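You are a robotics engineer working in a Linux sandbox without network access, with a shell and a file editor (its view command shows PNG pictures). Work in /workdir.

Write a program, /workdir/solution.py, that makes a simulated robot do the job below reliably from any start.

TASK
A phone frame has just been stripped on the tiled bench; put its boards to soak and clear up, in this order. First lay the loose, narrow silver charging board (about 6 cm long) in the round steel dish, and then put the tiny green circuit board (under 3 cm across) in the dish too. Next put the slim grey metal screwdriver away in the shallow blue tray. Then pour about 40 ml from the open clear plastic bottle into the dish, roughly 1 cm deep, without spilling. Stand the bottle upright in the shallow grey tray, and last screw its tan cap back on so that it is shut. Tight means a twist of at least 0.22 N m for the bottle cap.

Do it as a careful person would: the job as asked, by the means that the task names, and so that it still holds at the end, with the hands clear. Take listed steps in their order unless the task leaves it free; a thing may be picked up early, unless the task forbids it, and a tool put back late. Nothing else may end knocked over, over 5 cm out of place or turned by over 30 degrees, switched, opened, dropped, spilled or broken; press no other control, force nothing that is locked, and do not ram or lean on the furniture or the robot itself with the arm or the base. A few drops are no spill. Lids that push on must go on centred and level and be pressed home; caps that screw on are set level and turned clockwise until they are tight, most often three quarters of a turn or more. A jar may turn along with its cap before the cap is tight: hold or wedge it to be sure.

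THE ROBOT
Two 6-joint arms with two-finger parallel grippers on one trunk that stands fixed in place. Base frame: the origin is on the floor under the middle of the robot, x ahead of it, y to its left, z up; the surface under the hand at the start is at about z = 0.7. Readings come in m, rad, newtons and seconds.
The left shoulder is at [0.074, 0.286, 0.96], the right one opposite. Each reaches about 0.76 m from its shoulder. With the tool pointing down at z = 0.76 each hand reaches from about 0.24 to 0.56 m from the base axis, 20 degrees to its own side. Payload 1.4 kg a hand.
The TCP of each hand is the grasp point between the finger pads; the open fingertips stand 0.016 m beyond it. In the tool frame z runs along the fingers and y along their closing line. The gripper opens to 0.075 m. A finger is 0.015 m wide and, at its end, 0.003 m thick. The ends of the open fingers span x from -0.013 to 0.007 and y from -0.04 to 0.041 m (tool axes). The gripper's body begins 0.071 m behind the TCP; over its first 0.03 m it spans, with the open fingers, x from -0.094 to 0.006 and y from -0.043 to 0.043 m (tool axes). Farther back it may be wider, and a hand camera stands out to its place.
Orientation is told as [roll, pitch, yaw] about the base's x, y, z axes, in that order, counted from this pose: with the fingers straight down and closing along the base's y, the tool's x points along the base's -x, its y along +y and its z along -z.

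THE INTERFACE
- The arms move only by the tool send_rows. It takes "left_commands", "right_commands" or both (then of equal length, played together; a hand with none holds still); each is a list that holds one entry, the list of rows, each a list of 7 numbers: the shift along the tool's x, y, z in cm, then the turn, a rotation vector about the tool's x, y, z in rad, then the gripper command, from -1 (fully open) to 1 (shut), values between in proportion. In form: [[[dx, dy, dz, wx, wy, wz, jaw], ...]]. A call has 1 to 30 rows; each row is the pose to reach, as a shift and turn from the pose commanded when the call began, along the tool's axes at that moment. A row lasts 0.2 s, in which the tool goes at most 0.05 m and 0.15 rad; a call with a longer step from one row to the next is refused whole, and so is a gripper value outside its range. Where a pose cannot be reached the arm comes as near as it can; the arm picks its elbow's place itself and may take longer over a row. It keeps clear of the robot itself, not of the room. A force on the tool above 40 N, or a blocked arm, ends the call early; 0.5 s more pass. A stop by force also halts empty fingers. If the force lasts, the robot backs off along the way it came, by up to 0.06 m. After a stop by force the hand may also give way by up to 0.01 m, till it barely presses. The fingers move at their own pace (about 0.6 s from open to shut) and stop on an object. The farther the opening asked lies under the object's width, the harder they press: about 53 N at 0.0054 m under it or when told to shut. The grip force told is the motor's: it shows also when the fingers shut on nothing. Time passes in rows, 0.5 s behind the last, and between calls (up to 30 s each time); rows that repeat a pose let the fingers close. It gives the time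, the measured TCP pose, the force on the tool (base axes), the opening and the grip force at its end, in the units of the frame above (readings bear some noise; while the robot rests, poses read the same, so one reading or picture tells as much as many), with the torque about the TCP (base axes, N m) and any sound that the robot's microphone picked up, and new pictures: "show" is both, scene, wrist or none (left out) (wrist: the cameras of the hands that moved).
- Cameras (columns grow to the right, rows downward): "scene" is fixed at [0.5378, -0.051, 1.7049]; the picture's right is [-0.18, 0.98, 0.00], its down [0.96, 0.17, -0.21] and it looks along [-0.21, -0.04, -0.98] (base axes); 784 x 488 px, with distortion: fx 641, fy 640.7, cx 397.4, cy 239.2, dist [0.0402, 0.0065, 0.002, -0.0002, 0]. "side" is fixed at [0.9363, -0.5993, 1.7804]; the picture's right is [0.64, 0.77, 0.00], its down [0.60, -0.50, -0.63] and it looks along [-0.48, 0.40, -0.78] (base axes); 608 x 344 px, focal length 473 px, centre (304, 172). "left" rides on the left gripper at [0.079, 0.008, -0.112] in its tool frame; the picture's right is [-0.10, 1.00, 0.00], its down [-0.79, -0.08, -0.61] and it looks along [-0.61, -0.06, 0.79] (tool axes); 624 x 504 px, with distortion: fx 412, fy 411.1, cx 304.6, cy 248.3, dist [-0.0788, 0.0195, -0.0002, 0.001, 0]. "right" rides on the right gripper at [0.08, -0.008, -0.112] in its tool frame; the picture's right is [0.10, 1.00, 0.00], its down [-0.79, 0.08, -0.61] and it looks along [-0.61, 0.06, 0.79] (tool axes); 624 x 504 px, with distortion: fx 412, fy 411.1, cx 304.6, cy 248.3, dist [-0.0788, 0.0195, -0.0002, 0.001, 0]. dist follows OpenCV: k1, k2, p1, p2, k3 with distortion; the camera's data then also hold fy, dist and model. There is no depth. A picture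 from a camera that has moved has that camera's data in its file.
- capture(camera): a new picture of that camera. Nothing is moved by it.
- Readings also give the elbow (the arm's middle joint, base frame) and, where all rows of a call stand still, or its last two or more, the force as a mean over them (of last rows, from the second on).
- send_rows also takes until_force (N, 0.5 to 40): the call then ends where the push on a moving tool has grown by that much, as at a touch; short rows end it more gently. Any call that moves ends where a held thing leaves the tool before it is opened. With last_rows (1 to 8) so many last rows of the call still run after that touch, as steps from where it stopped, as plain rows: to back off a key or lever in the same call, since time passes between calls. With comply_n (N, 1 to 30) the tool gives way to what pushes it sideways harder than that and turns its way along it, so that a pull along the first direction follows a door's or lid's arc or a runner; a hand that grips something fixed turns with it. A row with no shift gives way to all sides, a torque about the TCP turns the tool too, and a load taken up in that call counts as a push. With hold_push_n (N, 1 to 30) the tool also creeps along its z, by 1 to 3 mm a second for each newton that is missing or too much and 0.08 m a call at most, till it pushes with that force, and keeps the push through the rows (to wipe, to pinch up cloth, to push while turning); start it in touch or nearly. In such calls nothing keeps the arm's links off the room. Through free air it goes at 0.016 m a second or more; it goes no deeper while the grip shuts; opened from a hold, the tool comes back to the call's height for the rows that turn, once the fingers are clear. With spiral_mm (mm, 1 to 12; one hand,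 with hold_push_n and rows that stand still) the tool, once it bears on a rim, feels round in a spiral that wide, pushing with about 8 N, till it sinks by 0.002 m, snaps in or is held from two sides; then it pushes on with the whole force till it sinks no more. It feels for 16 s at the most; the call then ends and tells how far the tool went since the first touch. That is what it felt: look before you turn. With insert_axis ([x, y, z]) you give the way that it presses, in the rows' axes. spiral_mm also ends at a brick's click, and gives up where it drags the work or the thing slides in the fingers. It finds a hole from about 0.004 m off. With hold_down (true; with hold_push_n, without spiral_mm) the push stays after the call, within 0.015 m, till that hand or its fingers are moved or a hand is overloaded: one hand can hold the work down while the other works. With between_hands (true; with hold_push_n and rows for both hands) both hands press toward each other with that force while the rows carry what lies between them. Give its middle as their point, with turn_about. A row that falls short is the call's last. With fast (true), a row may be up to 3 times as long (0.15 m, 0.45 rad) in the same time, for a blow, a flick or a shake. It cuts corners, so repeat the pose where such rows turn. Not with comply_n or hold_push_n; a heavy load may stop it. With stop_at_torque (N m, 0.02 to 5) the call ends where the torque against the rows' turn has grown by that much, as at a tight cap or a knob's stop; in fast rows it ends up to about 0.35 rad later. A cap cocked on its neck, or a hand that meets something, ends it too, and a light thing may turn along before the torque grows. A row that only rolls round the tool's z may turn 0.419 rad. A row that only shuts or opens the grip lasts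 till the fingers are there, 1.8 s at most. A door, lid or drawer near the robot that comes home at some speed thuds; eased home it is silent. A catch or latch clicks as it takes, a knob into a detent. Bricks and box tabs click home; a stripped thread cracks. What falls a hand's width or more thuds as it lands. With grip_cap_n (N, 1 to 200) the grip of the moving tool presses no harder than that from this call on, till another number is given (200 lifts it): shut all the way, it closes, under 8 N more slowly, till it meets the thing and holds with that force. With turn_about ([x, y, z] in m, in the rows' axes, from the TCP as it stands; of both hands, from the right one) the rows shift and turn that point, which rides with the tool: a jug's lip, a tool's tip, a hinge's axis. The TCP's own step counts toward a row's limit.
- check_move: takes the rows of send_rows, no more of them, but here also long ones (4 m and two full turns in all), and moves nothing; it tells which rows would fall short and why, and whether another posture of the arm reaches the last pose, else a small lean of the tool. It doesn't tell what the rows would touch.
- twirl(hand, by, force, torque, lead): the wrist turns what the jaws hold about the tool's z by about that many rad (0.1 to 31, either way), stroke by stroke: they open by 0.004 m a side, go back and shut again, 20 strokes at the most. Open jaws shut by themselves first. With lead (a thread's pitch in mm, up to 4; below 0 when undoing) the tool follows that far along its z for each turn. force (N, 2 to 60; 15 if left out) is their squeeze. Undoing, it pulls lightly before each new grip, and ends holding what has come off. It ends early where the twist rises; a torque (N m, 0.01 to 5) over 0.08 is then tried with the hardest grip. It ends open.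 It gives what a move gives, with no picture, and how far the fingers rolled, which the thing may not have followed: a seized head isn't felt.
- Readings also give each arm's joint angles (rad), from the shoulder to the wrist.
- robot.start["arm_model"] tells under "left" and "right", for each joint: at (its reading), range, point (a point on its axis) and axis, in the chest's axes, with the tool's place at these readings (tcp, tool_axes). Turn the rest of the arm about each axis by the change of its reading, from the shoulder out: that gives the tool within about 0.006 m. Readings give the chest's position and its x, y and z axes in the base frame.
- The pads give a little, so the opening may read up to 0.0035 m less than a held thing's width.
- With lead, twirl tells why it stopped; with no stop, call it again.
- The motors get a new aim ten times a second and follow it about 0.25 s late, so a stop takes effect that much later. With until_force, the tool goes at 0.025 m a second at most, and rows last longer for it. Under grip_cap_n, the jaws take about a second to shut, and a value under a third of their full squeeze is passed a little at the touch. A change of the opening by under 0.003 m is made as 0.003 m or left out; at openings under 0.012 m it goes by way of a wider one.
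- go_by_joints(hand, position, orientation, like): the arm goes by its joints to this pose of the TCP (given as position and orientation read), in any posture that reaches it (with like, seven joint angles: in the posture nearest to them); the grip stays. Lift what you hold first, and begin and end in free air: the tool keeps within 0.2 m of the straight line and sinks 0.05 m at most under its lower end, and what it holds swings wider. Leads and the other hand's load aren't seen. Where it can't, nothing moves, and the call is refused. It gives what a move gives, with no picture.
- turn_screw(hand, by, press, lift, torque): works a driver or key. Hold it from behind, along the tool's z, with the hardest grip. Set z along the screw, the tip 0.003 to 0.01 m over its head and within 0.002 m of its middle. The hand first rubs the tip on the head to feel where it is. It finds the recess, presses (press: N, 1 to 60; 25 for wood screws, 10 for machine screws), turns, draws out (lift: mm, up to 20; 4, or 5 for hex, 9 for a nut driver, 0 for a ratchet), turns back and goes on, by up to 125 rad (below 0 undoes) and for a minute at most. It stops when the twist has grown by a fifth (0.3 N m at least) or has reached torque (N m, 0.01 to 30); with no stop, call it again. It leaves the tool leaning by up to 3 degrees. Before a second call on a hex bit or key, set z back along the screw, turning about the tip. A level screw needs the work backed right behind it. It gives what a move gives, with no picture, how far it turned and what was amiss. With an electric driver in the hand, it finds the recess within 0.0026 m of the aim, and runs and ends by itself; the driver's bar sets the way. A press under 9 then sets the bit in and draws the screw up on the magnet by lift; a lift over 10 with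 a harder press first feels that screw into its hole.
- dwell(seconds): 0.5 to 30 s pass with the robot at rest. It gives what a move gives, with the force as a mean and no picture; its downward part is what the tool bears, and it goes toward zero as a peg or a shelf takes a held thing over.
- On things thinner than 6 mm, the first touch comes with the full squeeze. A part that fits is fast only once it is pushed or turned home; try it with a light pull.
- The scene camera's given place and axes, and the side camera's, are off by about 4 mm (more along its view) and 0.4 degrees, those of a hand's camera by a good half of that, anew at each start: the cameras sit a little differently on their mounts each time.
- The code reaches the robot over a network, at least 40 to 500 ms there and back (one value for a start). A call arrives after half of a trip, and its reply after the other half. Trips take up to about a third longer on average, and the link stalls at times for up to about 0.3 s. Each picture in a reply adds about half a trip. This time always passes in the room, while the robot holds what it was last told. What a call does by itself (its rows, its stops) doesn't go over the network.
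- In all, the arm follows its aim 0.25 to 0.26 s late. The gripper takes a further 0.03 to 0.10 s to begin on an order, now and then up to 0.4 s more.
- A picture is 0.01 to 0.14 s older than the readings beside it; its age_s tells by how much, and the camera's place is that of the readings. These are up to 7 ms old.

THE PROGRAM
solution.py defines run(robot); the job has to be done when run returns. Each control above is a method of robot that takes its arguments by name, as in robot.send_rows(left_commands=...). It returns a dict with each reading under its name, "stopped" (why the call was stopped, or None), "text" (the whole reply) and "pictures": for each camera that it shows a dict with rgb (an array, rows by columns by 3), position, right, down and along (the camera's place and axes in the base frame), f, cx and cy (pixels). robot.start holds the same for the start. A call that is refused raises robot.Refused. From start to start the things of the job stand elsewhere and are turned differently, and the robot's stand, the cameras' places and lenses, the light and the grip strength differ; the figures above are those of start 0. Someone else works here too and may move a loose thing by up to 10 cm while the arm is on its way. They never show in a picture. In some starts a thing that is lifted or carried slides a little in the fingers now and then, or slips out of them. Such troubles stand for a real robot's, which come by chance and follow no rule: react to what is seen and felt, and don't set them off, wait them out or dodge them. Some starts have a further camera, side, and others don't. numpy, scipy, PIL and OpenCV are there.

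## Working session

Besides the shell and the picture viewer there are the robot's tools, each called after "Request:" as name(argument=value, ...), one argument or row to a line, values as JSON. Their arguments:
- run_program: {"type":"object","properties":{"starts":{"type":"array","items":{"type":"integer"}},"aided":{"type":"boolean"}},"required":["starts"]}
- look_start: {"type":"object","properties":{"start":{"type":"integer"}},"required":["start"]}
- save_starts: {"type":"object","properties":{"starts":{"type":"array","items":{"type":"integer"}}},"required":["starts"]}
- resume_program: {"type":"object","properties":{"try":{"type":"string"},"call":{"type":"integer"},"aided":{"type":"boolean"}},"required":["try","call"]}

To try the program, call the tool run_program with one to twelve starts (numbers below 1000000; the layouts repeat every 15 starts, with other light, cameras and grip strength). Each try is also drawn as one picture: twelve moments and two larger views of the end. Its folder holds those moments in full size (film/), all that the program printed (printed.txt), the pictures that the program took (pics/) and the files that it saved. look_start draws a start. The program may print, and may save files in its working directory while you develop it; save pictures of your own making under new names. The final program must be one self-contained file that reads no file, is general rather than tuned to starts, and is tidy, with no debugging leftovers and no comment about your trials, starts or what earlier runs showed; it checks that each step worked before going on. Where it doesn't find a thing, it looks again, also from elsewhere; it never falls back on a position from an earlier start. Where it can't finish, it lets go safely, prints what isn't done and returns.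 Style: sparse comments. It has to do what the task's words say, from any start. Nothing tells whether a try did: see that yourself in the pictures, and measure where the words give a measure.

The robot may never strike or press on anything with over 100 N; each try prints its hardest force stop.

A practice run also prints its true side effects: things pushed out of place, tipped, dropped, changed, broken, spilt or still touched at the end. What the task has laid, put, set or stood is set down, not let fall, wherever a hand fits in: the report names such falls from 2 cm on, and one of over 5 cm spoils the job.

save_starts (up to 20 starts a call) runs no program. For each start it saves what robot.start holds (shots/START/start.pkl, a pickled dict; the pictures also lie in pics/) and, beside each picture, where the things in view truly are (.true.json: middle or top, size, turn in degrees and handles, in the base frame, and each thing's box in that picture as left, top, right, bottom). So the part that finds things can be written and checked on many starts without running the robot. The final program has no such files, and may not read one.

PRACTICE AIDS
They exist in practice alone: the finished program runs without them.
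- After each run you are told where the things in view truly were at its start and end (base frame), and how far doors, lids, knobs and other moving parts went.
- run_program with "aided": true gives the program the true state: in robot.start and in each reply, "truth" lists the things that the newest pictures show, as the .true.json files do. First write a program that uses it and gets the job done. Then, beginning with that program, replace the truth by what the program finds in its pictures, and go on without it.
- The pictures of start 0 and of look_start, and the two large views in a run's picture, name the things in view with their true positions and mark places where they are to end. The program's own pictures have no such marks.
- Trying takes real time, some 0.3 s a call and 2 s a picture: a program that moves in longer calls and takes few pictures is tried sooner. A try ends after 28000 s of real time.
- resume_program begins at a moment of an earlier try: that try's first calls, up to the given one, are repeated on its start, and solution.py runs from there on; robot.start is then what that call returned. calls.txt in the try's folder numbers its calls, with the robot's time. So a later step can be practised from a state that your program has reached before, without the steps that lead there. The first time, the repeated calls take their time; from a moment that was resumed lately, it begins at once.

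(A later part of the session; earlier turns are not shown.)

View /workdir/v/scene0.png

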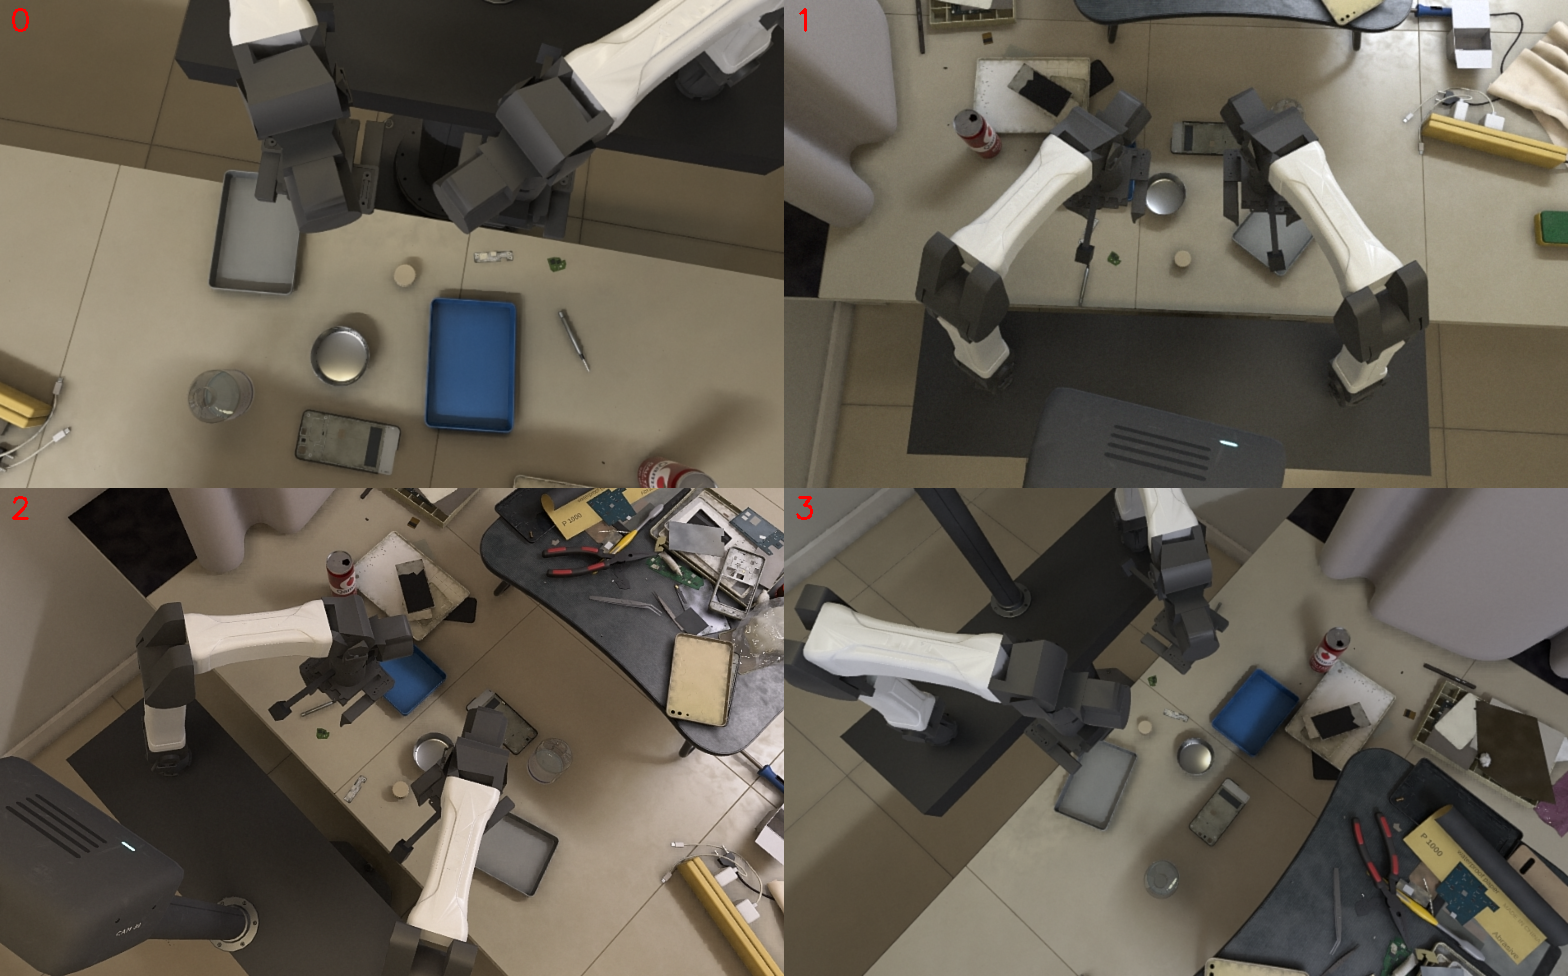

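View /workdir/v/scene1.png

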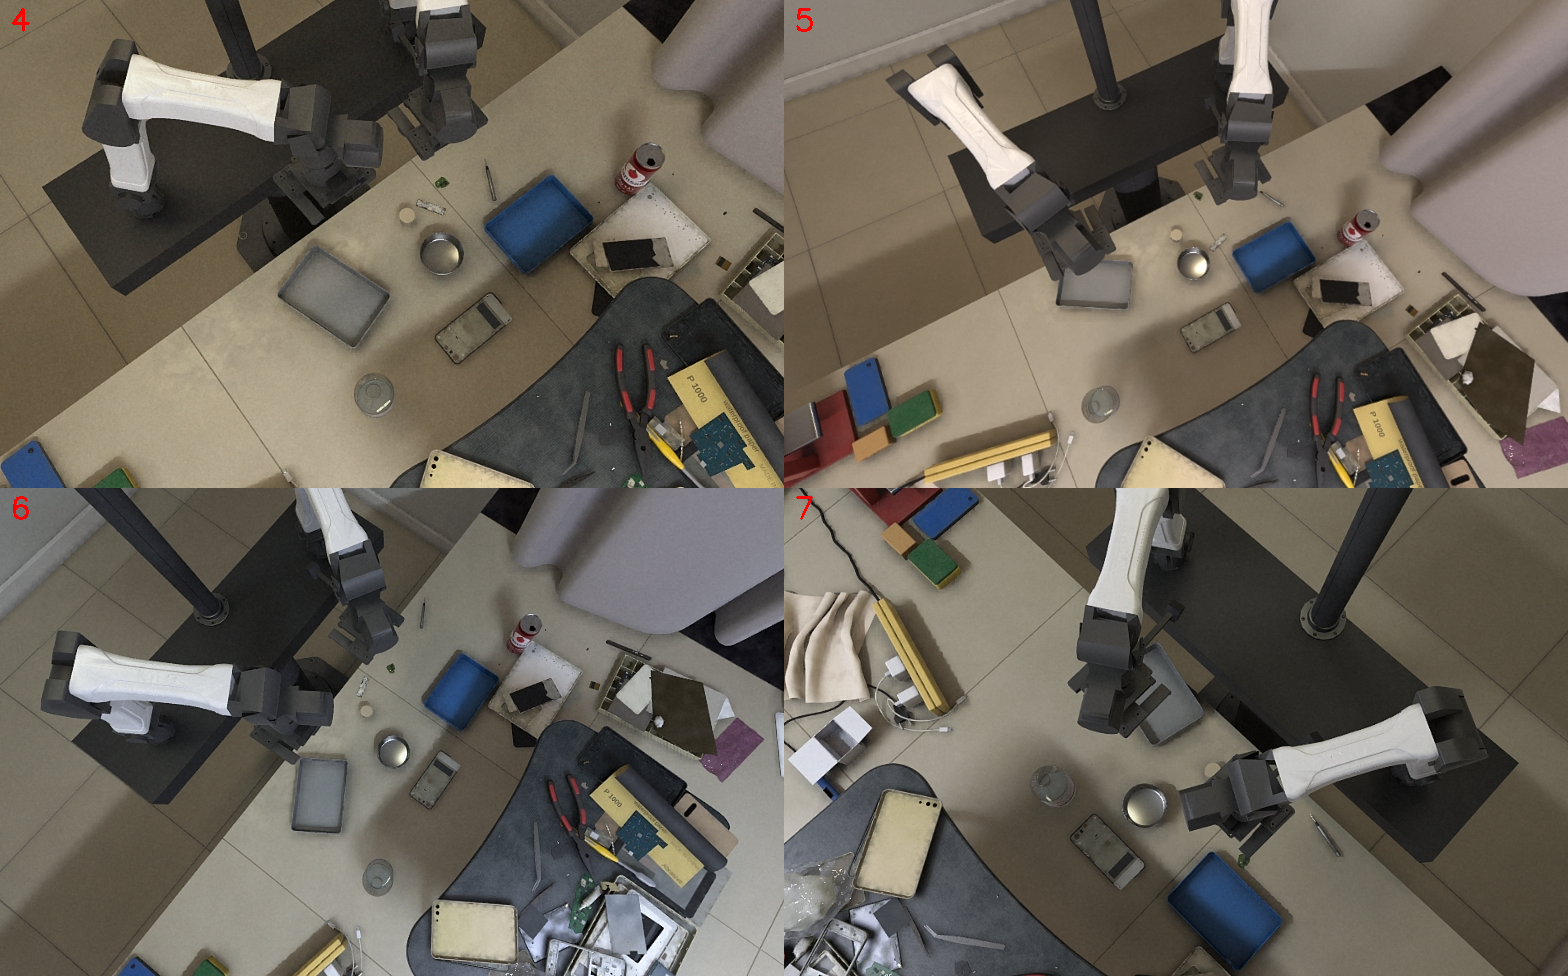

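View /workdir/v/scene2.png

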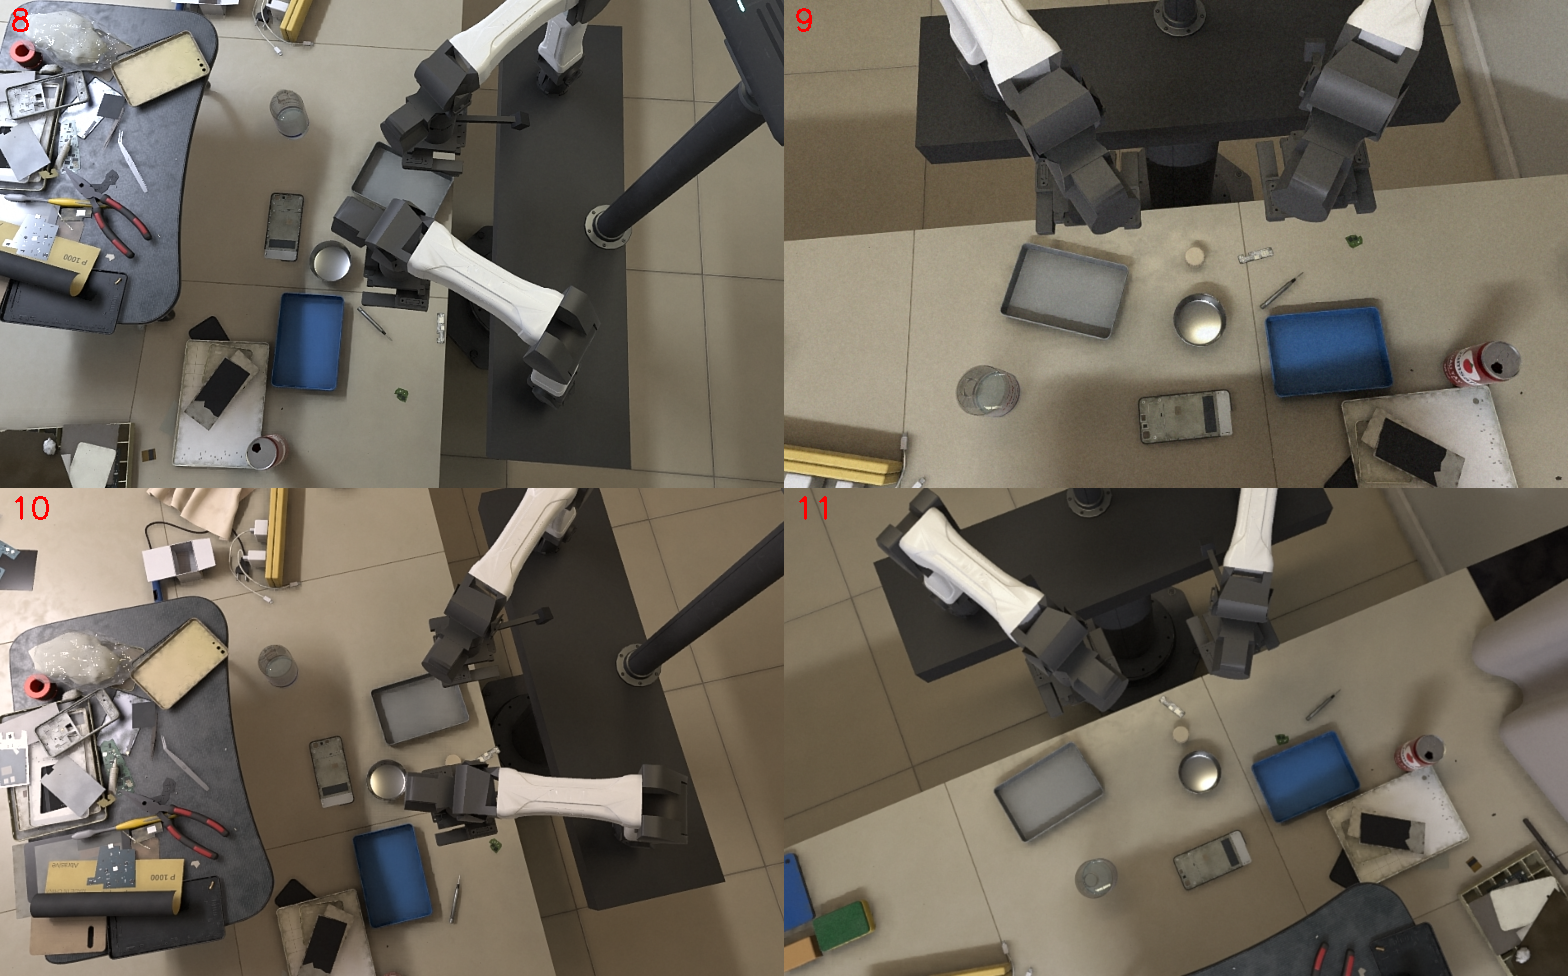

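View /workdir/v/scene3.png

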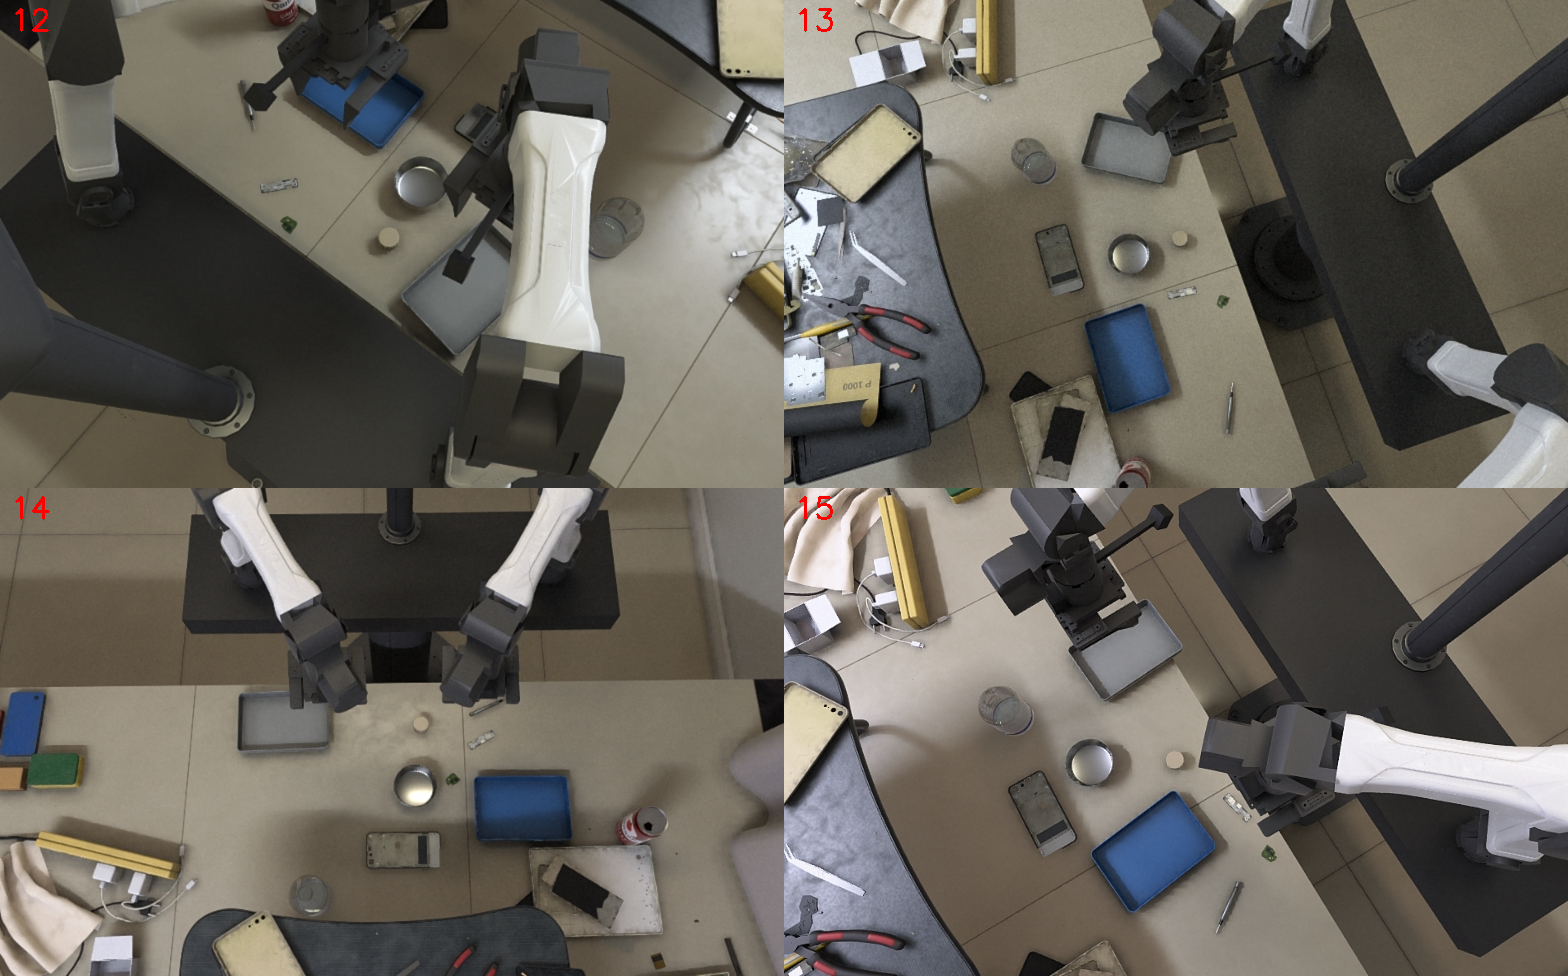

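```bash
cd /workdir; python3 -c "
import cv2,numpy as np
ims=[]
for s in [1,2,5,7,9,12]:
    im=cv2.imread(f'shots/{s}/pics/000_side.png'); cv2.putText(im,str(s),(10,30),0,1,(0,0,255),2); ims.append(im); print(im.shape)
cv2.imwrite(f'v/side.png',np.vstack([np.hstack(ims[:2]),np.hstack(ims[2:4]),np.hstack(ims[4:])]))
ims=[]
for s in [1,7,9]:
  for c in ['right','left']:
    im=cv2.imread(f'shots/{s}/pics/000_{c}.png'); cv2.putText(im,str(s),(10,30),0,1,(0,0,255),2); ims.append(im); print(im.shape)
cv2.imwrite(f'v/wr.png',np.vstack([np.hstack(ims[:2]),np.hstack(ims[2:4]),np.hstack(ims[4:])]))
import pickle
for s in range(20):
    st=pickle.load(open(f'shots/{s}/start.pkl','rb'))
    p=st['pictures']
    print(s,p['side']['position'],p['side']['f'],p['left']['f'],p['left']['cx'],p['left']['cy'],p['left']['dist'],p['right']['f'])
"
```

```text
(344, 608, 3)
(344, 608, 3)
(344, 608, 3)
(344, 608, 3)
(344, 608, 3)
(344, 608, 3)
(504, 624, 3)
(504, 624, 3)
(504, 624, 3)
(504, 624, 3)
(504, 624, 3)
(504, 624, 3)
0 [ 0.9363 -0.5993  1.7804] 472.6 412.0 304.6 248.3 [-0.0788  0.0195 -0.0002  0.001   0.    ] 412.0
1 [ 0.7485 -0.3254  1.504 ] 356.5 412.0 304.6 248.3 [-0.0788  0.0195 -0.0002  0.001   0.    ] 412.0
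2 [ 0.6214 -0.6904  1.2786] 380.2 412.0 304.6 248.3 [-0.0788  0.0195 -0.0002  0.001   0.    ] 412.0
3 [ 0.2669 -0.6931  1.3902] 424.2 412.0 304.6 248.3 [-0.0788  0.0195 -0.0002  0.001   0.    ] 412.0
4 [ 0.6613 -0.5487  1.3664] 419.0 412.0 304.6 248.3 [-0.0788  0.0195 -0.0002  0.001   0.    ] 412.0
5 [1.3616 0.0527 1.6379] 472.6 412.0 304.6 248.3 [-0.0788  0.0195 -0.0002  0.001   0.    ] 412.0
6 [ 1.0055 -0.4423  1.3949] 394.6 412.0 304.6 248.3 [-0.0788  0.0195 -0.0002  0.001   0.    ] 412.0
7 [0.8212 0.343  1.4324] 374.8 412.0 304.6 248.3 [-0.0788  0.0195 -0.0002  0.001   0.    ] 412.0
8 [0.9283 0.4823 1.372 ] 424.9 412.0 304.6 248.3 [-0.0788  0.0195 -0.0002  0.001   0.    ] 412.0
9 [ 0.8994 -0.5587  1.3159] 426.5 412.0 304.6 248.3 [-0.0788  0.0195 -0.0002  0.001   0.    ] 412.0
10 [ 0.7957 -0.7275  1.7375] 472.6 412.0 304.6 248.3 [-0.0788  0.0195 -0.0002  0.001   0.    ] 412.0
11 [ 0.7879 -0.6816  1.3026] 393.2 412.0 304.6 248.3 [-0.0788  0.0195 -0.0002  0.001   0.    ] 412.0
12 [0.8683 0.2324 1.4986] 422.4 412.0 304.6 248.3 [-0.0788  0.0195 -0.0002  0.001   0.    ] 412.0
13 [ 0.991  -0.457   1.3915] 407.1 412.0 304.6 248.3 [-0.0788  0.0195 -0.0002  0.001   0.    ] 412.0
14 [0.6573 0.4781 1.5517] 343.6 412.0 304.6 248.3 [-0.0788  0.0195 -0.0002  0.001   0.    ] 412.0
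15 [ 0.8179 -0.5077  1.4365] 357.7 412.0 304.6 248.3 [-0.0788  0.0195 -0.0002  0.001   0.    ] 412.0
16 [0.771  0.46   1.3707] 389.4 412.0 304.6 248.3 [-0.0788  0.0195 -0.0002  0.001   0.    ] 412.0
17 [ 0.806  -0.3258  1.4833] 361.7 412.0 304.6 248.3 [-0.0788  0.0195 -0.0002  0.001   0.    ] 412.0
18 [0.8268 0.6087 1.376 ] 472.6 412.0 304.6 248.3 [-0.0788  0.0195 -0.0002  0.001   0.    ] 412.0
19 [ 0.1254 -0.6441  1.2738] 448.6 412.0 304.6 248.3 [-0.0788  0.0195 -0.0002  0.001   0.    ] 412.0
```

View /workdir/v/side.png

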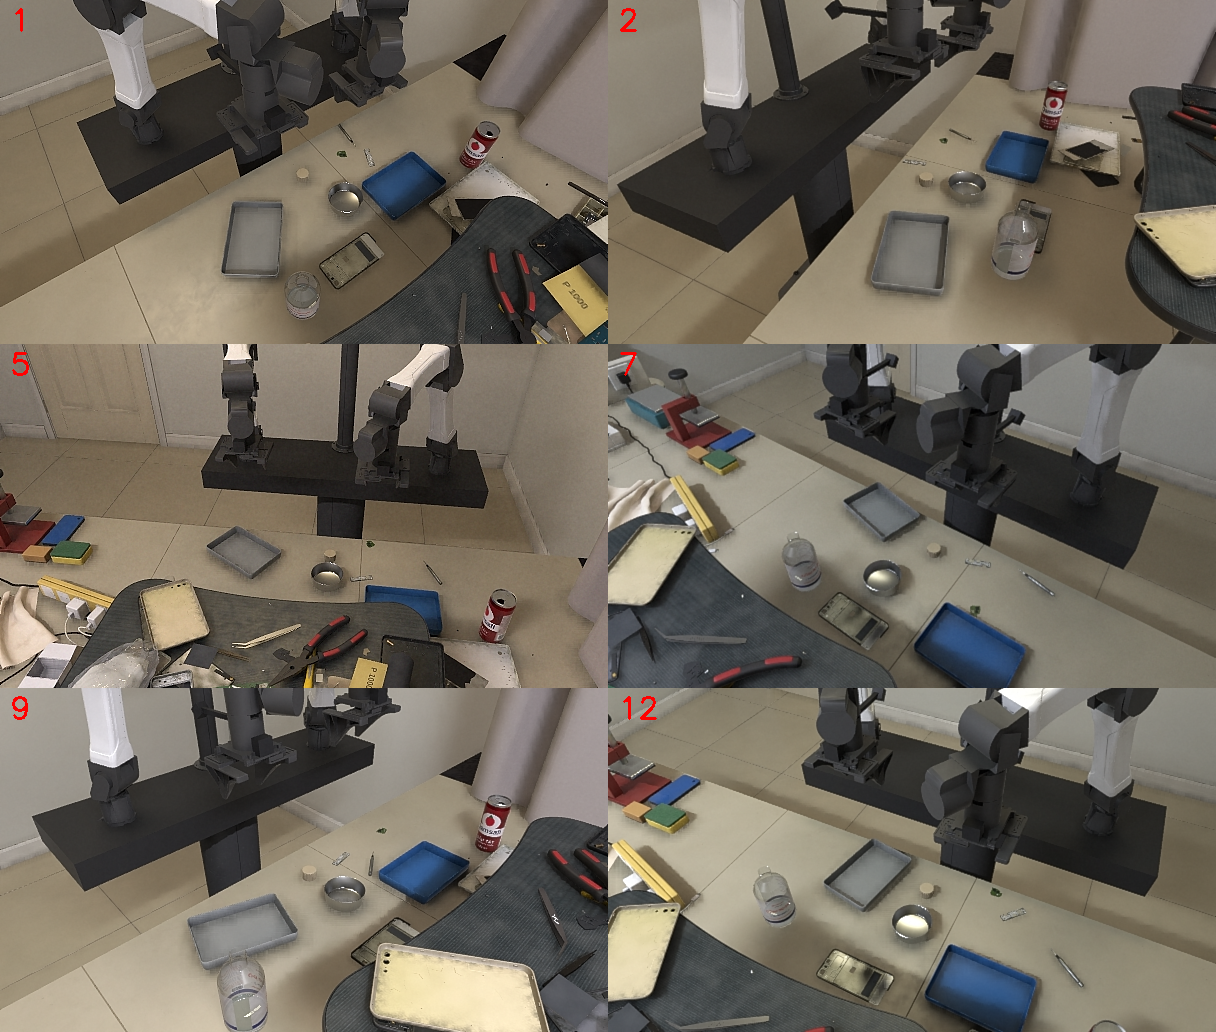

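View /workdir/v/wr.png

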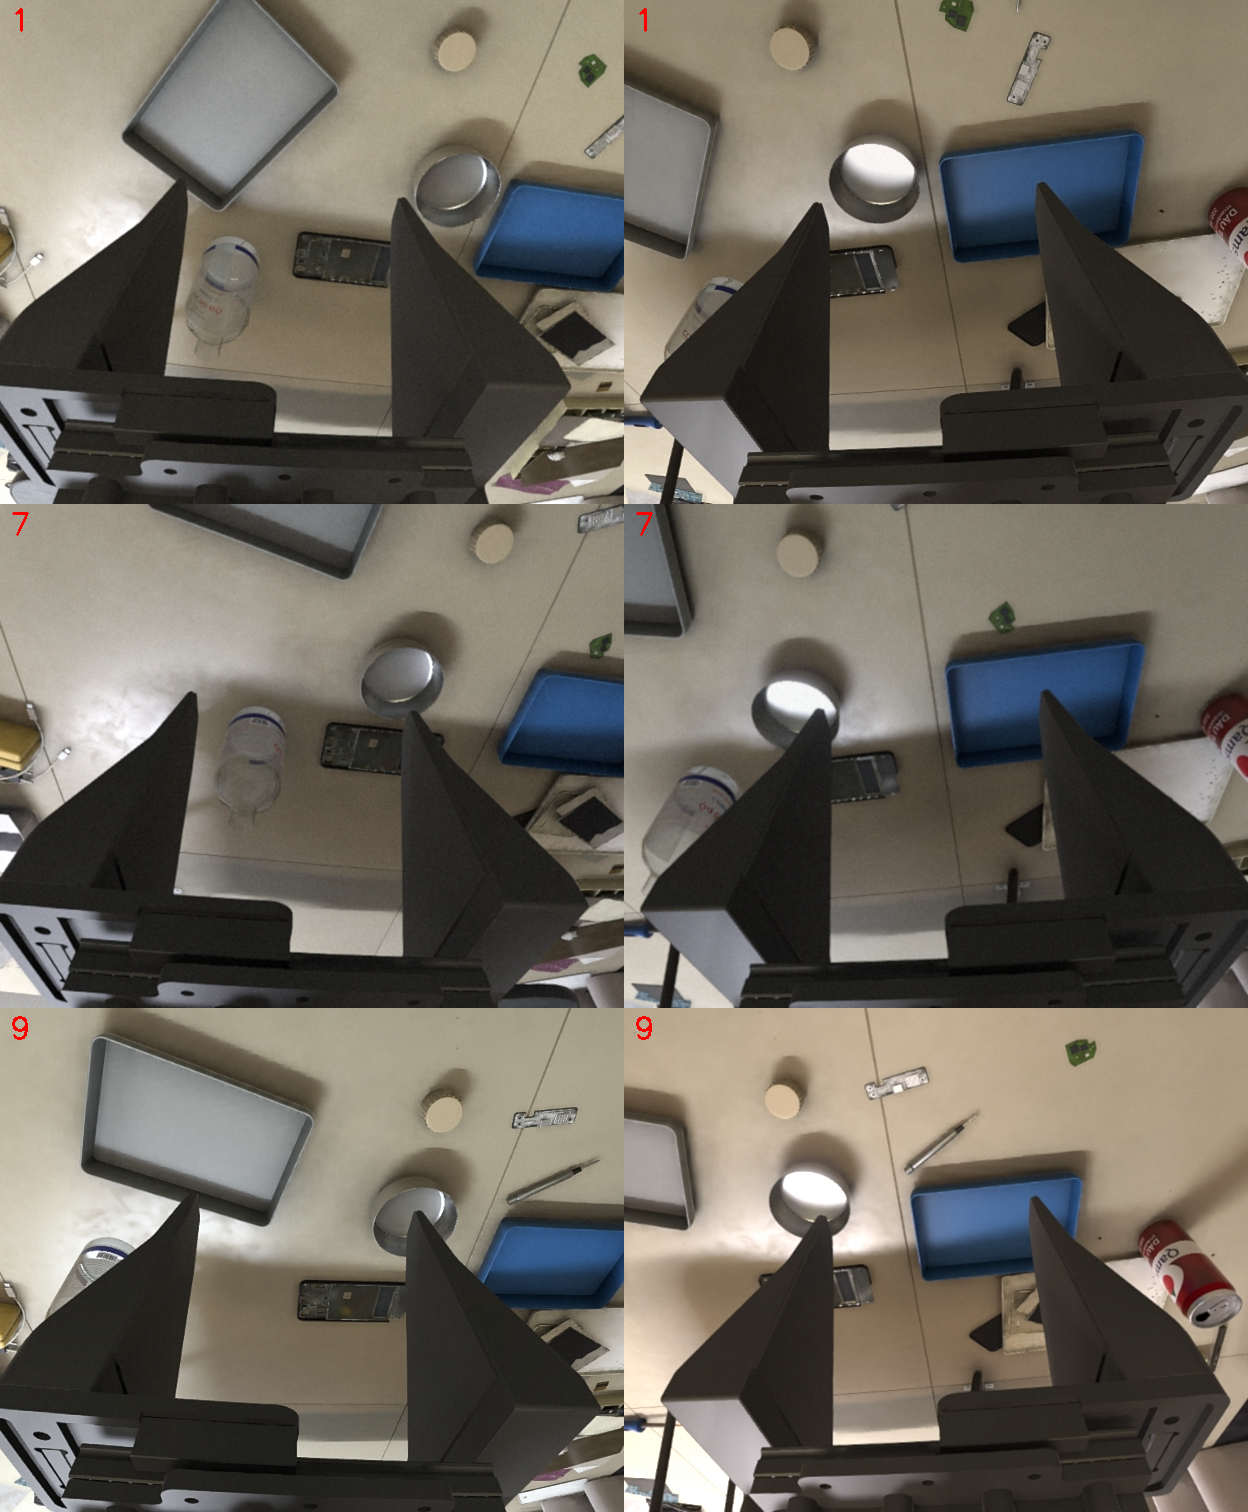

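```bash
cd /workdir; mkdir -p dev; cat > dev/base.py <<'E'
import numpy as np, cv2, pickle, json, glob
from scipy.spatial.transform import Rotation as Rot
from scipy.optimize import least_squares
np.set_printoptions(precision=4, suppress=True, linewidth=160)
def camR(p): return np.column_stack([p['right'],p['down'],p['along']]).astype(float)
def ortho(R):
    u,_,v=np.linalg.svd(R); return u@v
def proj(p,X,R=None,t=None):
    R=ortho(camR(p)) if R is None else R; t=np.array(p['position']) if t is None else t
    c=(np.atleast_2d(X)-t)@R; x=c[:,0]/c[:,2]; y=c[:,1]/c[:,2]
    d=p.get('dist',np.zeros(5)); r2=x*x+y*y; k=1+d[0]*r2+d[1]*r2**2+d[4]*r2**3
    xd=x*k+2*d[2]*x*y+d[3]*(r2+2*x*x); yd=y*k+d[2]*(r2+2*y*y)+2*d[3]*x*y
    return np.column_stack([xd*p['f']+p['cx'],yd*p.get('fy',p['f'])+p['cy']])
def load(s): return pickle.load(open(f'/workdir/shots/{s}/start.pkl','rb'))
def truth(s,c): return {t['name']:t for t in json.load(open(f'/workdir/shots/{s}/pics/000_{c}.true.json'))['things']}
E
cat > dev/e1.py <<'E'
from base import *
for s in range(20):
    st=load(s)
    for c in ['scene','left','right']:
        T=truth(s,c); p=st['pictures'][c]; out=[]
        for n in ['bottle cap','small circuit board','charging board','steel alcohol dish']:
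            if n in T and 'box' in T[n]:
                b=T[n]['box']; u=proj(p,T[n]['centre'])[0]
                out.append(np.round([(b[0]+b[2])/2-u[0],(b[1]+b[3])/2-u[1]],0))
        print(s,c,*out)
m=load(0)['arm_model']
E
cd dev; python3 e1.py | head -45
```

```text
0 scene [-3. -6.] [-4. -5.] [-3. -5.] [-5. -6.]
0 left [-9.  8.] [-11.   4.] [-9.  4.] [25. 13.]
0 right [-5. 11.] [-15.  22.] [-10.  17.] [-9.  8.]
1 scene [ 6. -1.] [ 5. -1.] [ 5. -1.] [ 7. -2.]
1 left [4. 4.] [ 6. -6.] [  9. -10.] [9. 1.]
1 right [15.  3.] [19.  9.] [ 8. 11.] [13.  7.]
2 scene [-2.  2.] [-2.  2.] [-1.  2.] [-2. -1.]
2 left [-34.  25.] [-34.  19.] [-35.  23.] [-39.  24.]
2 right [ 2. -8.] [ -0. -22.] [ -1. -16.] [11. -5.]
3 scene [-2.  1.] [-3.  1.] [-1.  1.] [-1.  0.]
3 left [-16.  -1.] [-17.  -1.] [-15.  -6.] [-12.  -2.]
3 right [  3. -13.] [  8. -18.] [  3. -15.] [  6. -11.]
4 scene [-2. -5.] [-1. -5.] [-2. -4.] [-1. -6.]
4 left [20. -3.] [ 21. -13.] [21. -8.] [24. -4.]
4 right [-10. -16.] [ -9. -12.] [-11. -16.] [-11. -15.]
5 scene [-1.  4.] [-1.  4.] [-1.  4.] [-1.  3.]
5 left [-7. 20.] [-10.  27.] [-6. 14.] [-7. 18.]
5 right [  9. -11.] [  8. -10.] [11. -8.]
6 scene [-2. -1.] [-3. -1.] [-2. -1.] [-2. -2.]
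6 left [-3.  8.] [-2.  3.] [-5.  7.] [20.  9.]
6 right [7. 1.] [10.  7.] [10.  4.] [-11.  -3.]
7 scene [3. 4.] [3. 5.] [3. 4.]
7 left [-13.  -4.] [ -6. -13.] [-25.   7.] [-8. -0.]
7 right [ 6. -5.] [ 4. -2.] [-4. -1.] [ 3. -4.]
8 scene [ 3. -0.] [3. 0.] [ 2. -2.]
8 left [-23.  10.] [-25.  -7.] [-29.   8.] [-14.   8.]
8 right [-10.  -6.] [-14. -10.] [-26.  -6.]
9 scene [-5. -5.] [-6. -4.] [-6. -4.] [-5. -5.]
9 left [-11.  -1.] [-11.  -4.] [-10.  -4.] [-10.  -2.]
9 right [ -8. -19.] [ -7. -23.] [ -2. -15.]
10 scene [-1.  1.] [-0.  4.] [-1.  1.] [-2.  3.]
10 left [-1. -8.] [-4.  2.] [14. 26.] [-0. -7.]
10 right [3. 0.] [-2. -2.] [3. 5.]
11 scene [-1.  2.] [-0.  2.] [-0.  1.] [0. 1.]
11 left [-18.  18.] [-18.  18.] [-18.  18.] [-0. 22.]
11 right [-3.  3.] [-7.  3.] [-5.  2.] [-12.   4.]
12 scene [-1.  2.] [-0.  3.] [-1.  2.] [-2. -0.]
12 left [-26.  21.] [-45.  42.] [-27.  20.]
12 right [ -2. -13.] [  1. -10.]
13 scene [-1. -5.] [-1. -4.] [-0. -4.] [-2. -4.]
13 left [ -3. -18.] [ -5. -17.]
13 right [10. 10.] [ 5. 10.] [9. 9.] [ 4. 10.]
14 scene [ 3. -3.] [ 4. -4.] [ 3. -3.] [ 3. -4.]
14 left [-14.  -1.] [-5. -4.] [-8. -7.] [-8.  2.]
14 right [-2. 17.] [-8. 13.] [-10.  21.] [-5. 12.]
```

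```bash
cd /workdir/dev; cat > kin.py <<'E'
from base import *
J=[0,1,3,4,5,6]
def rv(v): return Rot.from_rotvec(v).as_matrix()
R0=np.diag([-1.,1,-1])
class Arm:
    def __init__(s,st,h):
        m=st['arm_model'][h]; C=np.array(st['chest axes']).T; c=np.array(st['chest position'])
        s.at=np.array(m['at'])[J]; s.ax=np.array(m['axis'])[J]@C.T; s.ax/=np.linalg.norm(s.ax,axis=1)[:,None]
        s.pt=np.array(m['point'])[J]@C.T+c; s.rng=np.array(m['range'])[J]
        s.p0=C@np.array(m['tcp'])+c; s.R0=ortho(C@np.array(m['tool_axes']).T)
    def fk(s,q,full=False):
        R=np.eye(3); t=np.zeros(3); A=[];P=[]
        for a,p,d in zip(s.ax,s.pt,np.asarray(q)-s.at):
            A.append(R@a); P.append(R@p+t)
            r=rv(a*d); t=t+R@(p-r@p); R=R@r
        if full: return R@s.p0+t,R@s.R0,np.array(A),np.array(P)
        return R@s.p0+t,R@s.R0
    def ik(s,p,R,q=None):
        q=s.at.copy() if q is None else np.array(q,float)
        for i in range(60):
            x,M,A,P=s.fk(q,True); e=np.r_[p-x,0.2*Rot.from_matrix(R@M.T).as_rotvec()]
            if np.linalg.norm(e)<1e-4: break
            Jm=np.vstack([np.cross(A,x-P).T,0.2*A.T])
            d=np.linalg.solve(Jm.T@Jm+1e-5*np.eye(6),Jm.T@e); d*=min(1,0.4/np.abs(d).max())
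            q=np.clip(q+d,s.rng[:,0],s.rng[:,1])
        return q,np.linalg.norm(e),np.min(np.minimum(q-s.rng[:,0],s.rng[:,1]-q))
def tool(yaw,tilt,roll=0):
    return rv([0,0,np.radians(yaw)])@rv([0,-np.radians(tilt),0])@R0@rv([0,0,np.radians(roll)])
E
cat > e2.py <<'E'
from kin import *
st=load(0)
for h in ['left','right']:
    a=Arm(st,h)
    print(a.fk(np.array(st[h+'_joint angles'])[J]), st[h+'_position'])
    q=np.array([0,0,np.pi/2,0,np.pi/2,0]); print(a.fk(q,True))
a=Arm(st,'right')
for z in [0.716,0.78,0.87,0.95]:
  for tilt in [0,15,30,45,60,90]:
    ok=[];q=None
    for r in np.arange(0.1,0.8,0.01):
        q,e,m=a.ik(np.array([0.06+r,-0.3,z]),tool(0,tilt))
        if e<1e-3 and m>0.05: ok.append(r)
    print(z,tilt,np.round([min(ok),max(ok)],2) if ok else None)
E
python3 e2.py
```

```text
(array([0.2714, 0.0393, 0.9682]), array([[-0.9999,  0.0033,  0.0112],
       [ 0.0033,  1.    , -0.0011],
       [-0.0112, -0.0011, -0.9999]])) [0.2709, 0.0393, 0.9683]
(array([0.5653, 0.2999, 1.24  ]), array([[-0.    ,  0.0002,  1.    ],
       [ 0.0001,  1.    , -0.0002],
       [-1.    ,  0.0001, -0.    ]]), array([[ 0.    ,  0.    , -1.    ],
       [ 0.0002,  1.    ,  0.    ],
       [ 0.0002,  1.    ,  0.    ],
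       [ 0.0002,  1.    ,  0.    ],
       [ 0.    , -0.0001,  1.    ],
       [-1.    ,  0.0002,  0.    ]]), array([[0.0601, 0.3   , 0.9192],
       [0.0801, 0.2999, 0.9601],
       [0.08  , 0.2999, 1.2241],
       [0.325 , 0.2999, 1.284 ],
       [0.399 , 0.2999, 1.3235],
       [0.4343, 0.2999, 1.2841]]))
(array([ 0.2901, -0.1636,  0.9948]), array([[-1.    ,  0.0002, -0.0007],
       [ 0.0002,  1.    ,  0.0094],
       [ 0.0007,  0.0094, -1.    ]])) [0.2902, -0.1634, 0.9945]
(array([ 0.5653, -0.3001,  1.2401]), array([[-0.0001,  0.0002,  1.    ],
       [-0.    ,  1.    , -0.0002],
       [-1.    , -0.    , -0.0001]]), array([[ 0.    ,  0.    ,  1.    ],
       [ 0.0002,  1.    ,  0.    ],
       [ 0.0002,  1.    ,  0.    ],
       [ 0.0002,  1.    ,  0.    ],
       [-0.0001,  0.    , -1.    ],
       [ 1.    , -0.0002, -0.0001]]), array([[ 0.0599, -0.3   ,  0.9192],
       [ 0.0799, -0.2999,  0.9601],
       [ 0.0799, -0.3   ,  1.2241],
       [ 0.3249, -0.3   ,  1.2841],
       [ 0.399 , -0.3001,  1.3236],
       [ 0.4342, -0.3001,  1.2841]]))
0.716 0 [0.1  0.49]
0.716 15 [0.14 0.55]
0.716 30 [0.2  0.61]
0.716 45 [0.25 0.67]
0.716 60 [0.37 0.71]
0.716 90 [0.61 0.73]
0.78 0 [0.1  0.48]
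0.78 15 [0.12 0.55]
0.78 30 [0.19 0.61]
0.78 45 [0.26 0.67]
0.78 60 [0.31 0.72]
0.78 90 [0.59 0.75]
0.87 0 [0.1  0.46]
0.87 15 [0.1  0.53]
0.87 30 [0.1 0.6]
0.87 45 [0.14 0.66]
0.87 60 [0.28 0.71]
0.87 90 [0.53 0.77]
0.95 0 [0.1 0.4]
0.95 15 [0.1  0.49]
0.95 30 [0.1  0.57]
0.95 45 [0.1  0.63]
0.95 60 [0.17 0.7 ]
0.95 90 [0.36 0.77]
```

```bash
cd /workdir/dev; cat > xlib.py <<'E'
import numpy as np, cv2, pickle, time
from scipy.spatial.transform import Rotation as Rot
np.set_printoptions(precision=4, suppress=True, linewidth=160)
J=[0,1,3,4,5,6]
def rv(v): return Rot.from_rotvec(v).as_matrix()
R0=np.diag([-1.,1,-1])
def tool(yaw,tilt,roll=0):
    return rv([0,0,np.radians(yaw)])@rv([0,-np.radians(tilt),0])@R0@rv([0,0,np.radians(roll)])
BASE={'left':np.array([0.06,0.3,0]),'right':np.array([0.06,-0.3,0])}
class X:
    def __init__(s,robot):
        s.r=robot; s.last=robot.start; s.log=[('start',{},robot.start)]; s.jaw={'left':-1,'right':-1}
        s.truth={}
        s.note(robot.start)
    def note(s,o):
        for t in o.get('truth',[]) or []: s.truth[t['name']]=t
    def call(s,name,tag=None,**k):
        o=getattr(s.r,name)(**k)
        s.log.append((tag or name,k,o))
        if 'left_position' in o: s.last=o
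        s.note(o)
        if o.get('stopped'): print('STOP',name,o['stopped'])
        return o
    def pose(s,h):
        return np.array(s.last[h+'_position']),Rot.from_euler('xyz',s.last[h+'_orientation']).as_matrix()@R0
    def rows(s,h,p,R,n):
        p0,M=s.pose(h); d=M.T@(np.asarray(p)-p0); w=Rot.from_matrix(M.T@R).as_rotvec()
        return [[*(d*100*(i+1)/n).tolist(),*(w*(i+1)/n).tolist(),s.jaw[h]] for i in range(n)]
    def need(s,h,p,R,v,w):
        p0,M=s.pose(h); return int(max(np.linalg.norm(p-p0)/v,np.linalg.norm(Rot.from_matrix(M.T@R).as_rotvec())/w))+1
    def move(s,v=0.03,w=0.12,show='none',tag=None,extra={},hold=1,**T):
        n=max(s.need(h,np.array(t[0]),t[1],v,w) for h,t in T.items()); n=min(n,30-hold)
        k={}
        for h,t in T.items():
            r=s.rows(h,np.array(t[0]),t[1],n); k[h+'_commands']=[r+[r[-1]]*hold]
        return s.call('send_rows',tag=tag,show=show,**k,**extra)
    def grip(s,h,j,n=4,show='none',**k):
        s.jaw[h]=j; return s.call('send_rows',show=show,**{h+'_commands':[[[0,0,0,0,0,0,j]]*n]},**k)
    def save(s,name='log.pkl'): pickle.dump(s.log,open(name,'wb'))
def polar(h,az,r,z): return BASE[h]+np.array([r*np.cos(np.radians(az)),r*np.sin(np.radians(az)),z])
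E
cat > x1.py <<'E'
def run(robot):
    x=X(robot)
    print(robot.start.keys()); print(robot.start.get('truth'))
    park=dict(left=(polar('left',60,0.2,1.0),tool(60,0)),right=(polar('right',-60,0.2,1.0),tool(-60,0)))
    x.move(left=(polar('left',0,0.24,1.0),tool(0,0)),right=(polar('right',0,0.24,1.0),tool(0,0)))
    o=x.move(show='scene',tag='park',**park); print(o['text'], o.keys(), o['pictures'].keys())
    o=x.call('capture',camera='side'); print(o.keys(), o['text'])
    rng=np.random.default_rng(1)
    for h,sg in (('left',-1),('right',1)):
        x.move(**{h:(polar(h,0,0.24,1.0),tool(0,0))})
        for i in range(22):
            az=sg*rng.uniform(15,55); r=rng.uniform(0.22,0.40); z=rng.uniform(0.9,1.0)
            if h=='right': r=min(r,0.36)
            p=polar(h,az,r,z); R=rv([0,0,np.radians(az+rng.uniform(-45,45))])@rv(np.radians([rng.uniform(-20,20),rng.uniform(-10,15),0]))@R0
            o=x.move(show='none',**{h:(p,R)})
            e=x.pose(h); 
            o=x.call('capture',tag='cal_'+h,camera=h)
            print(h,i,(e[0]-p)*1000,np.degrees(Rot.from_matrix(e[1]@R.T).as_rotvec()),x.last[h+'_contact_force'],x.last['t'])
        x.move(**{h:(polar(h,0,0.24,1.0),tool(0,0))})
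        x.move(**{h:park[h]})
    x.save()
E
cat > mk.sh <<'E'
#!/bin/bash
cd /workdir/dev; cat "$@" > ../solution.py
E
chmod +x mk.sh; ./mk.sh xlib.py x1.py
```

```text
(no output)
```

Request:
run_program(
  starts=[0],
  aided=true,
)

```text
start 0: the program ran to its end; ended at 131 s after 97 calls; force stops 0; side effects: none; picture: runs/002_start0/film.png
truly, at the start (base frame, m): charging board middle [0.334, 0.073, 0.702], turned 14.0 degrees; dish top [0.529, -0.134, 0.704], turned 172.0 degrees; small circuit board middle [0.327, 0.174, 0.701], turned -60.0 degrees; steel alcohol dish middle [0.529, -0.134, 0.716], turned 172.0 degrees; grey precision screwdriver middle [0.443, 0.214, 0.704], turned 33.0 degrees; board tray top [0.505, 0.061, 0.702], turned 6.0 degrees; alcohol bottle middle [0.611, -0.286, 0.778], turned 104.0 degrees; scrap tray top [0.363, -0.298, 0.702], turned -175.0 degrees; bottle cap middle [0.39, -0.06, 0.711], turned -90.0 degrees; grey scrap tray middle [0.363, -0.298, 0.712], turned -175.0 degrees; blue board tray middle [0.505, 0.061, 0.712], turned 6.0 degrees
truly, at the end (base frame, m): charging board middle [0.334, 0.073, 0.702], turned 14.0 degrees; dish top [0.529, -0.134, 0.704], turned 172.0 degrees; small circuit board middle [0.327, 0.174, 0.701], turned -60.0 degrees; steel alcohol dish middle [0.529, -0.134, 0.716], turned 172.0 degrees; grey precision screwdriver middle [0.443, 0.214, 0.704], turned 33.0 degrees; board tray top [0.505, 0.061, 0.702], turned 6.0 degrees; alcohol bottle middle [0.611, -0.286, 0.778], turned 104.0 degrees; scrap tray top [0.363, -0.298, 0.702], turned -175.0 degrees; grey scrap tray middle [0.363, -0.298, 0.712], turned -175.0 degrees
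truly, parts that move: foil tape tail turns from 0 (shut) to 100 (open) degrees: -0.2 at the start, -0.2 to -0.2 on the way, -0.2 at the end; foil tape tail turns from 0 (shut) to 100 (open) degrees: 0.2 at the start, 0.2 to 0.2 on the way, 0.2 at the end; foil tape tail turns from 0 (shut) to 100 (open) degrees: -0.2 at the start, -0.2 to -0.2 on the way, -0.2 at the end
 44.8
left 14 [ 2.1917 -4.1423 -2.6488] [-0.035  -0.3117  0.4434] [0.9, -1.4, 0.9] 47.0
left 15 [-2.9423  1.7427  1.6744] [-0.1352  0.176   0.085 ] [-2.3, 1.6, 0.3] 48.6
left 16 [-0.7215 -2.266  -1.5424] [-0.8301  0.2398 -0.4382] [-4.8, 1.7, -2.2] 52.5
left 17 [ 2.6798  2.3397 -9.3274] [1.4402 0.4321 0.8311] [-0.2, -0.4, -1.9] 55.7
left 18 [ 2.9212 -3.3334  5.0133] [-0.8933 -0.7037 -0.1633] [2.7, -1.9, 0.8] 58.1
left 19 [-3.3805 -0.7262  0.2761] [ 0.184   0.9127 -0.6219] [1.7, -2.2, 0.6] 60.7
left 20 [-0.218   2.543   3.6526] [-0.2706 -1.1926  0.4212] [-5.0, 3.2, -2.0] 62.9
left 21 [ 1.3689  0.9822 -2.2806] [ 0.8023  0.9115 -0.3295] [3.9, -1.5, 0.0] 65.4
right 0 [  7.7553 -98.3037   5.7866] [  2.3646  -4.9095 -25.9918] [-3.3, -3.3, -1.2] 75.8
right 1 [-0.4915 -0.716  -3.1084] [-0.3043  0.9535  0.7431] [3.4, 2.5, -0.1] 77.8
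right 2 [-0.7178 -0.0343  3.6994] [-0.1906 -1.275  -0.3254] [-3.7, -1.0, -1.5] 79.9
right 3 [ 1.8416  2.4379 -2.1234] [0.3386 1.1063 0.5023] [1.9, 3.8, 0.4] 82.1
right 4 [-1.499  -4.5872  4.21  ] [-0.244  -1.3981 -0.1473] [-3.7, -1.4, 0.2] 84.5
right 5 [  1.9684 -40.5149  -8.1525] [-0.3336 -0.2901 10.2763] [-3.6, -4.3, -2.0] 86.3
right 6 [-2.9635  1.0585 -8.5306] [-0.9118  1.8282  0.3138] [-4.1, -1.9, -2.5] 88.5
right 7 [5.3462 1.1397 2.7277] [ 0.3083 -0.7408 -0.9143] [3.6, 1.1, 0.7] 90.7
right 8 [-2.6848  1.7425  0.4719] [0.6101 0.3479 0.3425] [1.9, 0.8, -0.8] 93.9
right 9 [-0.6006 -1.262   2.5955] [ 0.2971 -1.101   0.5979] [-1.6, -2.8, -0.7] 96.3
right 10 [-3.8423 -0.2093  1.2515] [ 0.0246  0.2895 -0.0601] [-4.3, -3.0, -1.3] 99.0
right 11 [ 5.1949  0.6103 -3.5052] [-0.9287 -0.045  -0.4735] [3.3, 1.2, 0.0] 101.0
right 12 [-3.9223 -2.133   4.3177] [1.0235 0.0925 0.0598] [-5.6, -3.7, -2.5] 103.5
right 13 [-0.9639  2.9034  1.9989] [ 0.222  -0.365  -0.3068] [-3.3, -1.4, -0.7] 106.1
right 14 [ 3.4407 -1.4201 -3.9689] [-0.3374  1.1878  0.141 ] [4.1, 1.7, 0.1] 108.1
right 15 [ 0.1997 -2.9431  2.0997] [-0.6369 -0.6668 -0.4565] [3.5, 0.7, 0.9] 110.3
right 16 [-1.0874  1.2512  1.3201] [ 0.1529 -0.7453  1.3051] [-3.6, -0.5, -1.0] 112.5
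right 17 [ 5.4808 -1.3355  2.3412] [ 0.1166  0.0382 -1.056 ] [-3.6, -5.3, -0.4] 115.7
right 18 [-1.1349  4.266  -4.1587] [0.3292 1.1023 1.1012] [2.3, 1.5, 0.0] 118.9
right 19 [ 0.1349 -0.2345 -1.2944] [-0.7191 -0.55   -0.9915] [0.5, 0.8, -0.5] 120.7
right 20 [-1.7975 -1.9473  4.3653] [ 0.7969 -0.0804  0.2563] [-3.3, -4.3, -0.9] 122.9
right 21 [ 3.6254  3.7684 -2.224 ] [-0.578  -0.1019 -0.154 ] [3.4, 2.5, 0.6] 125.3
```

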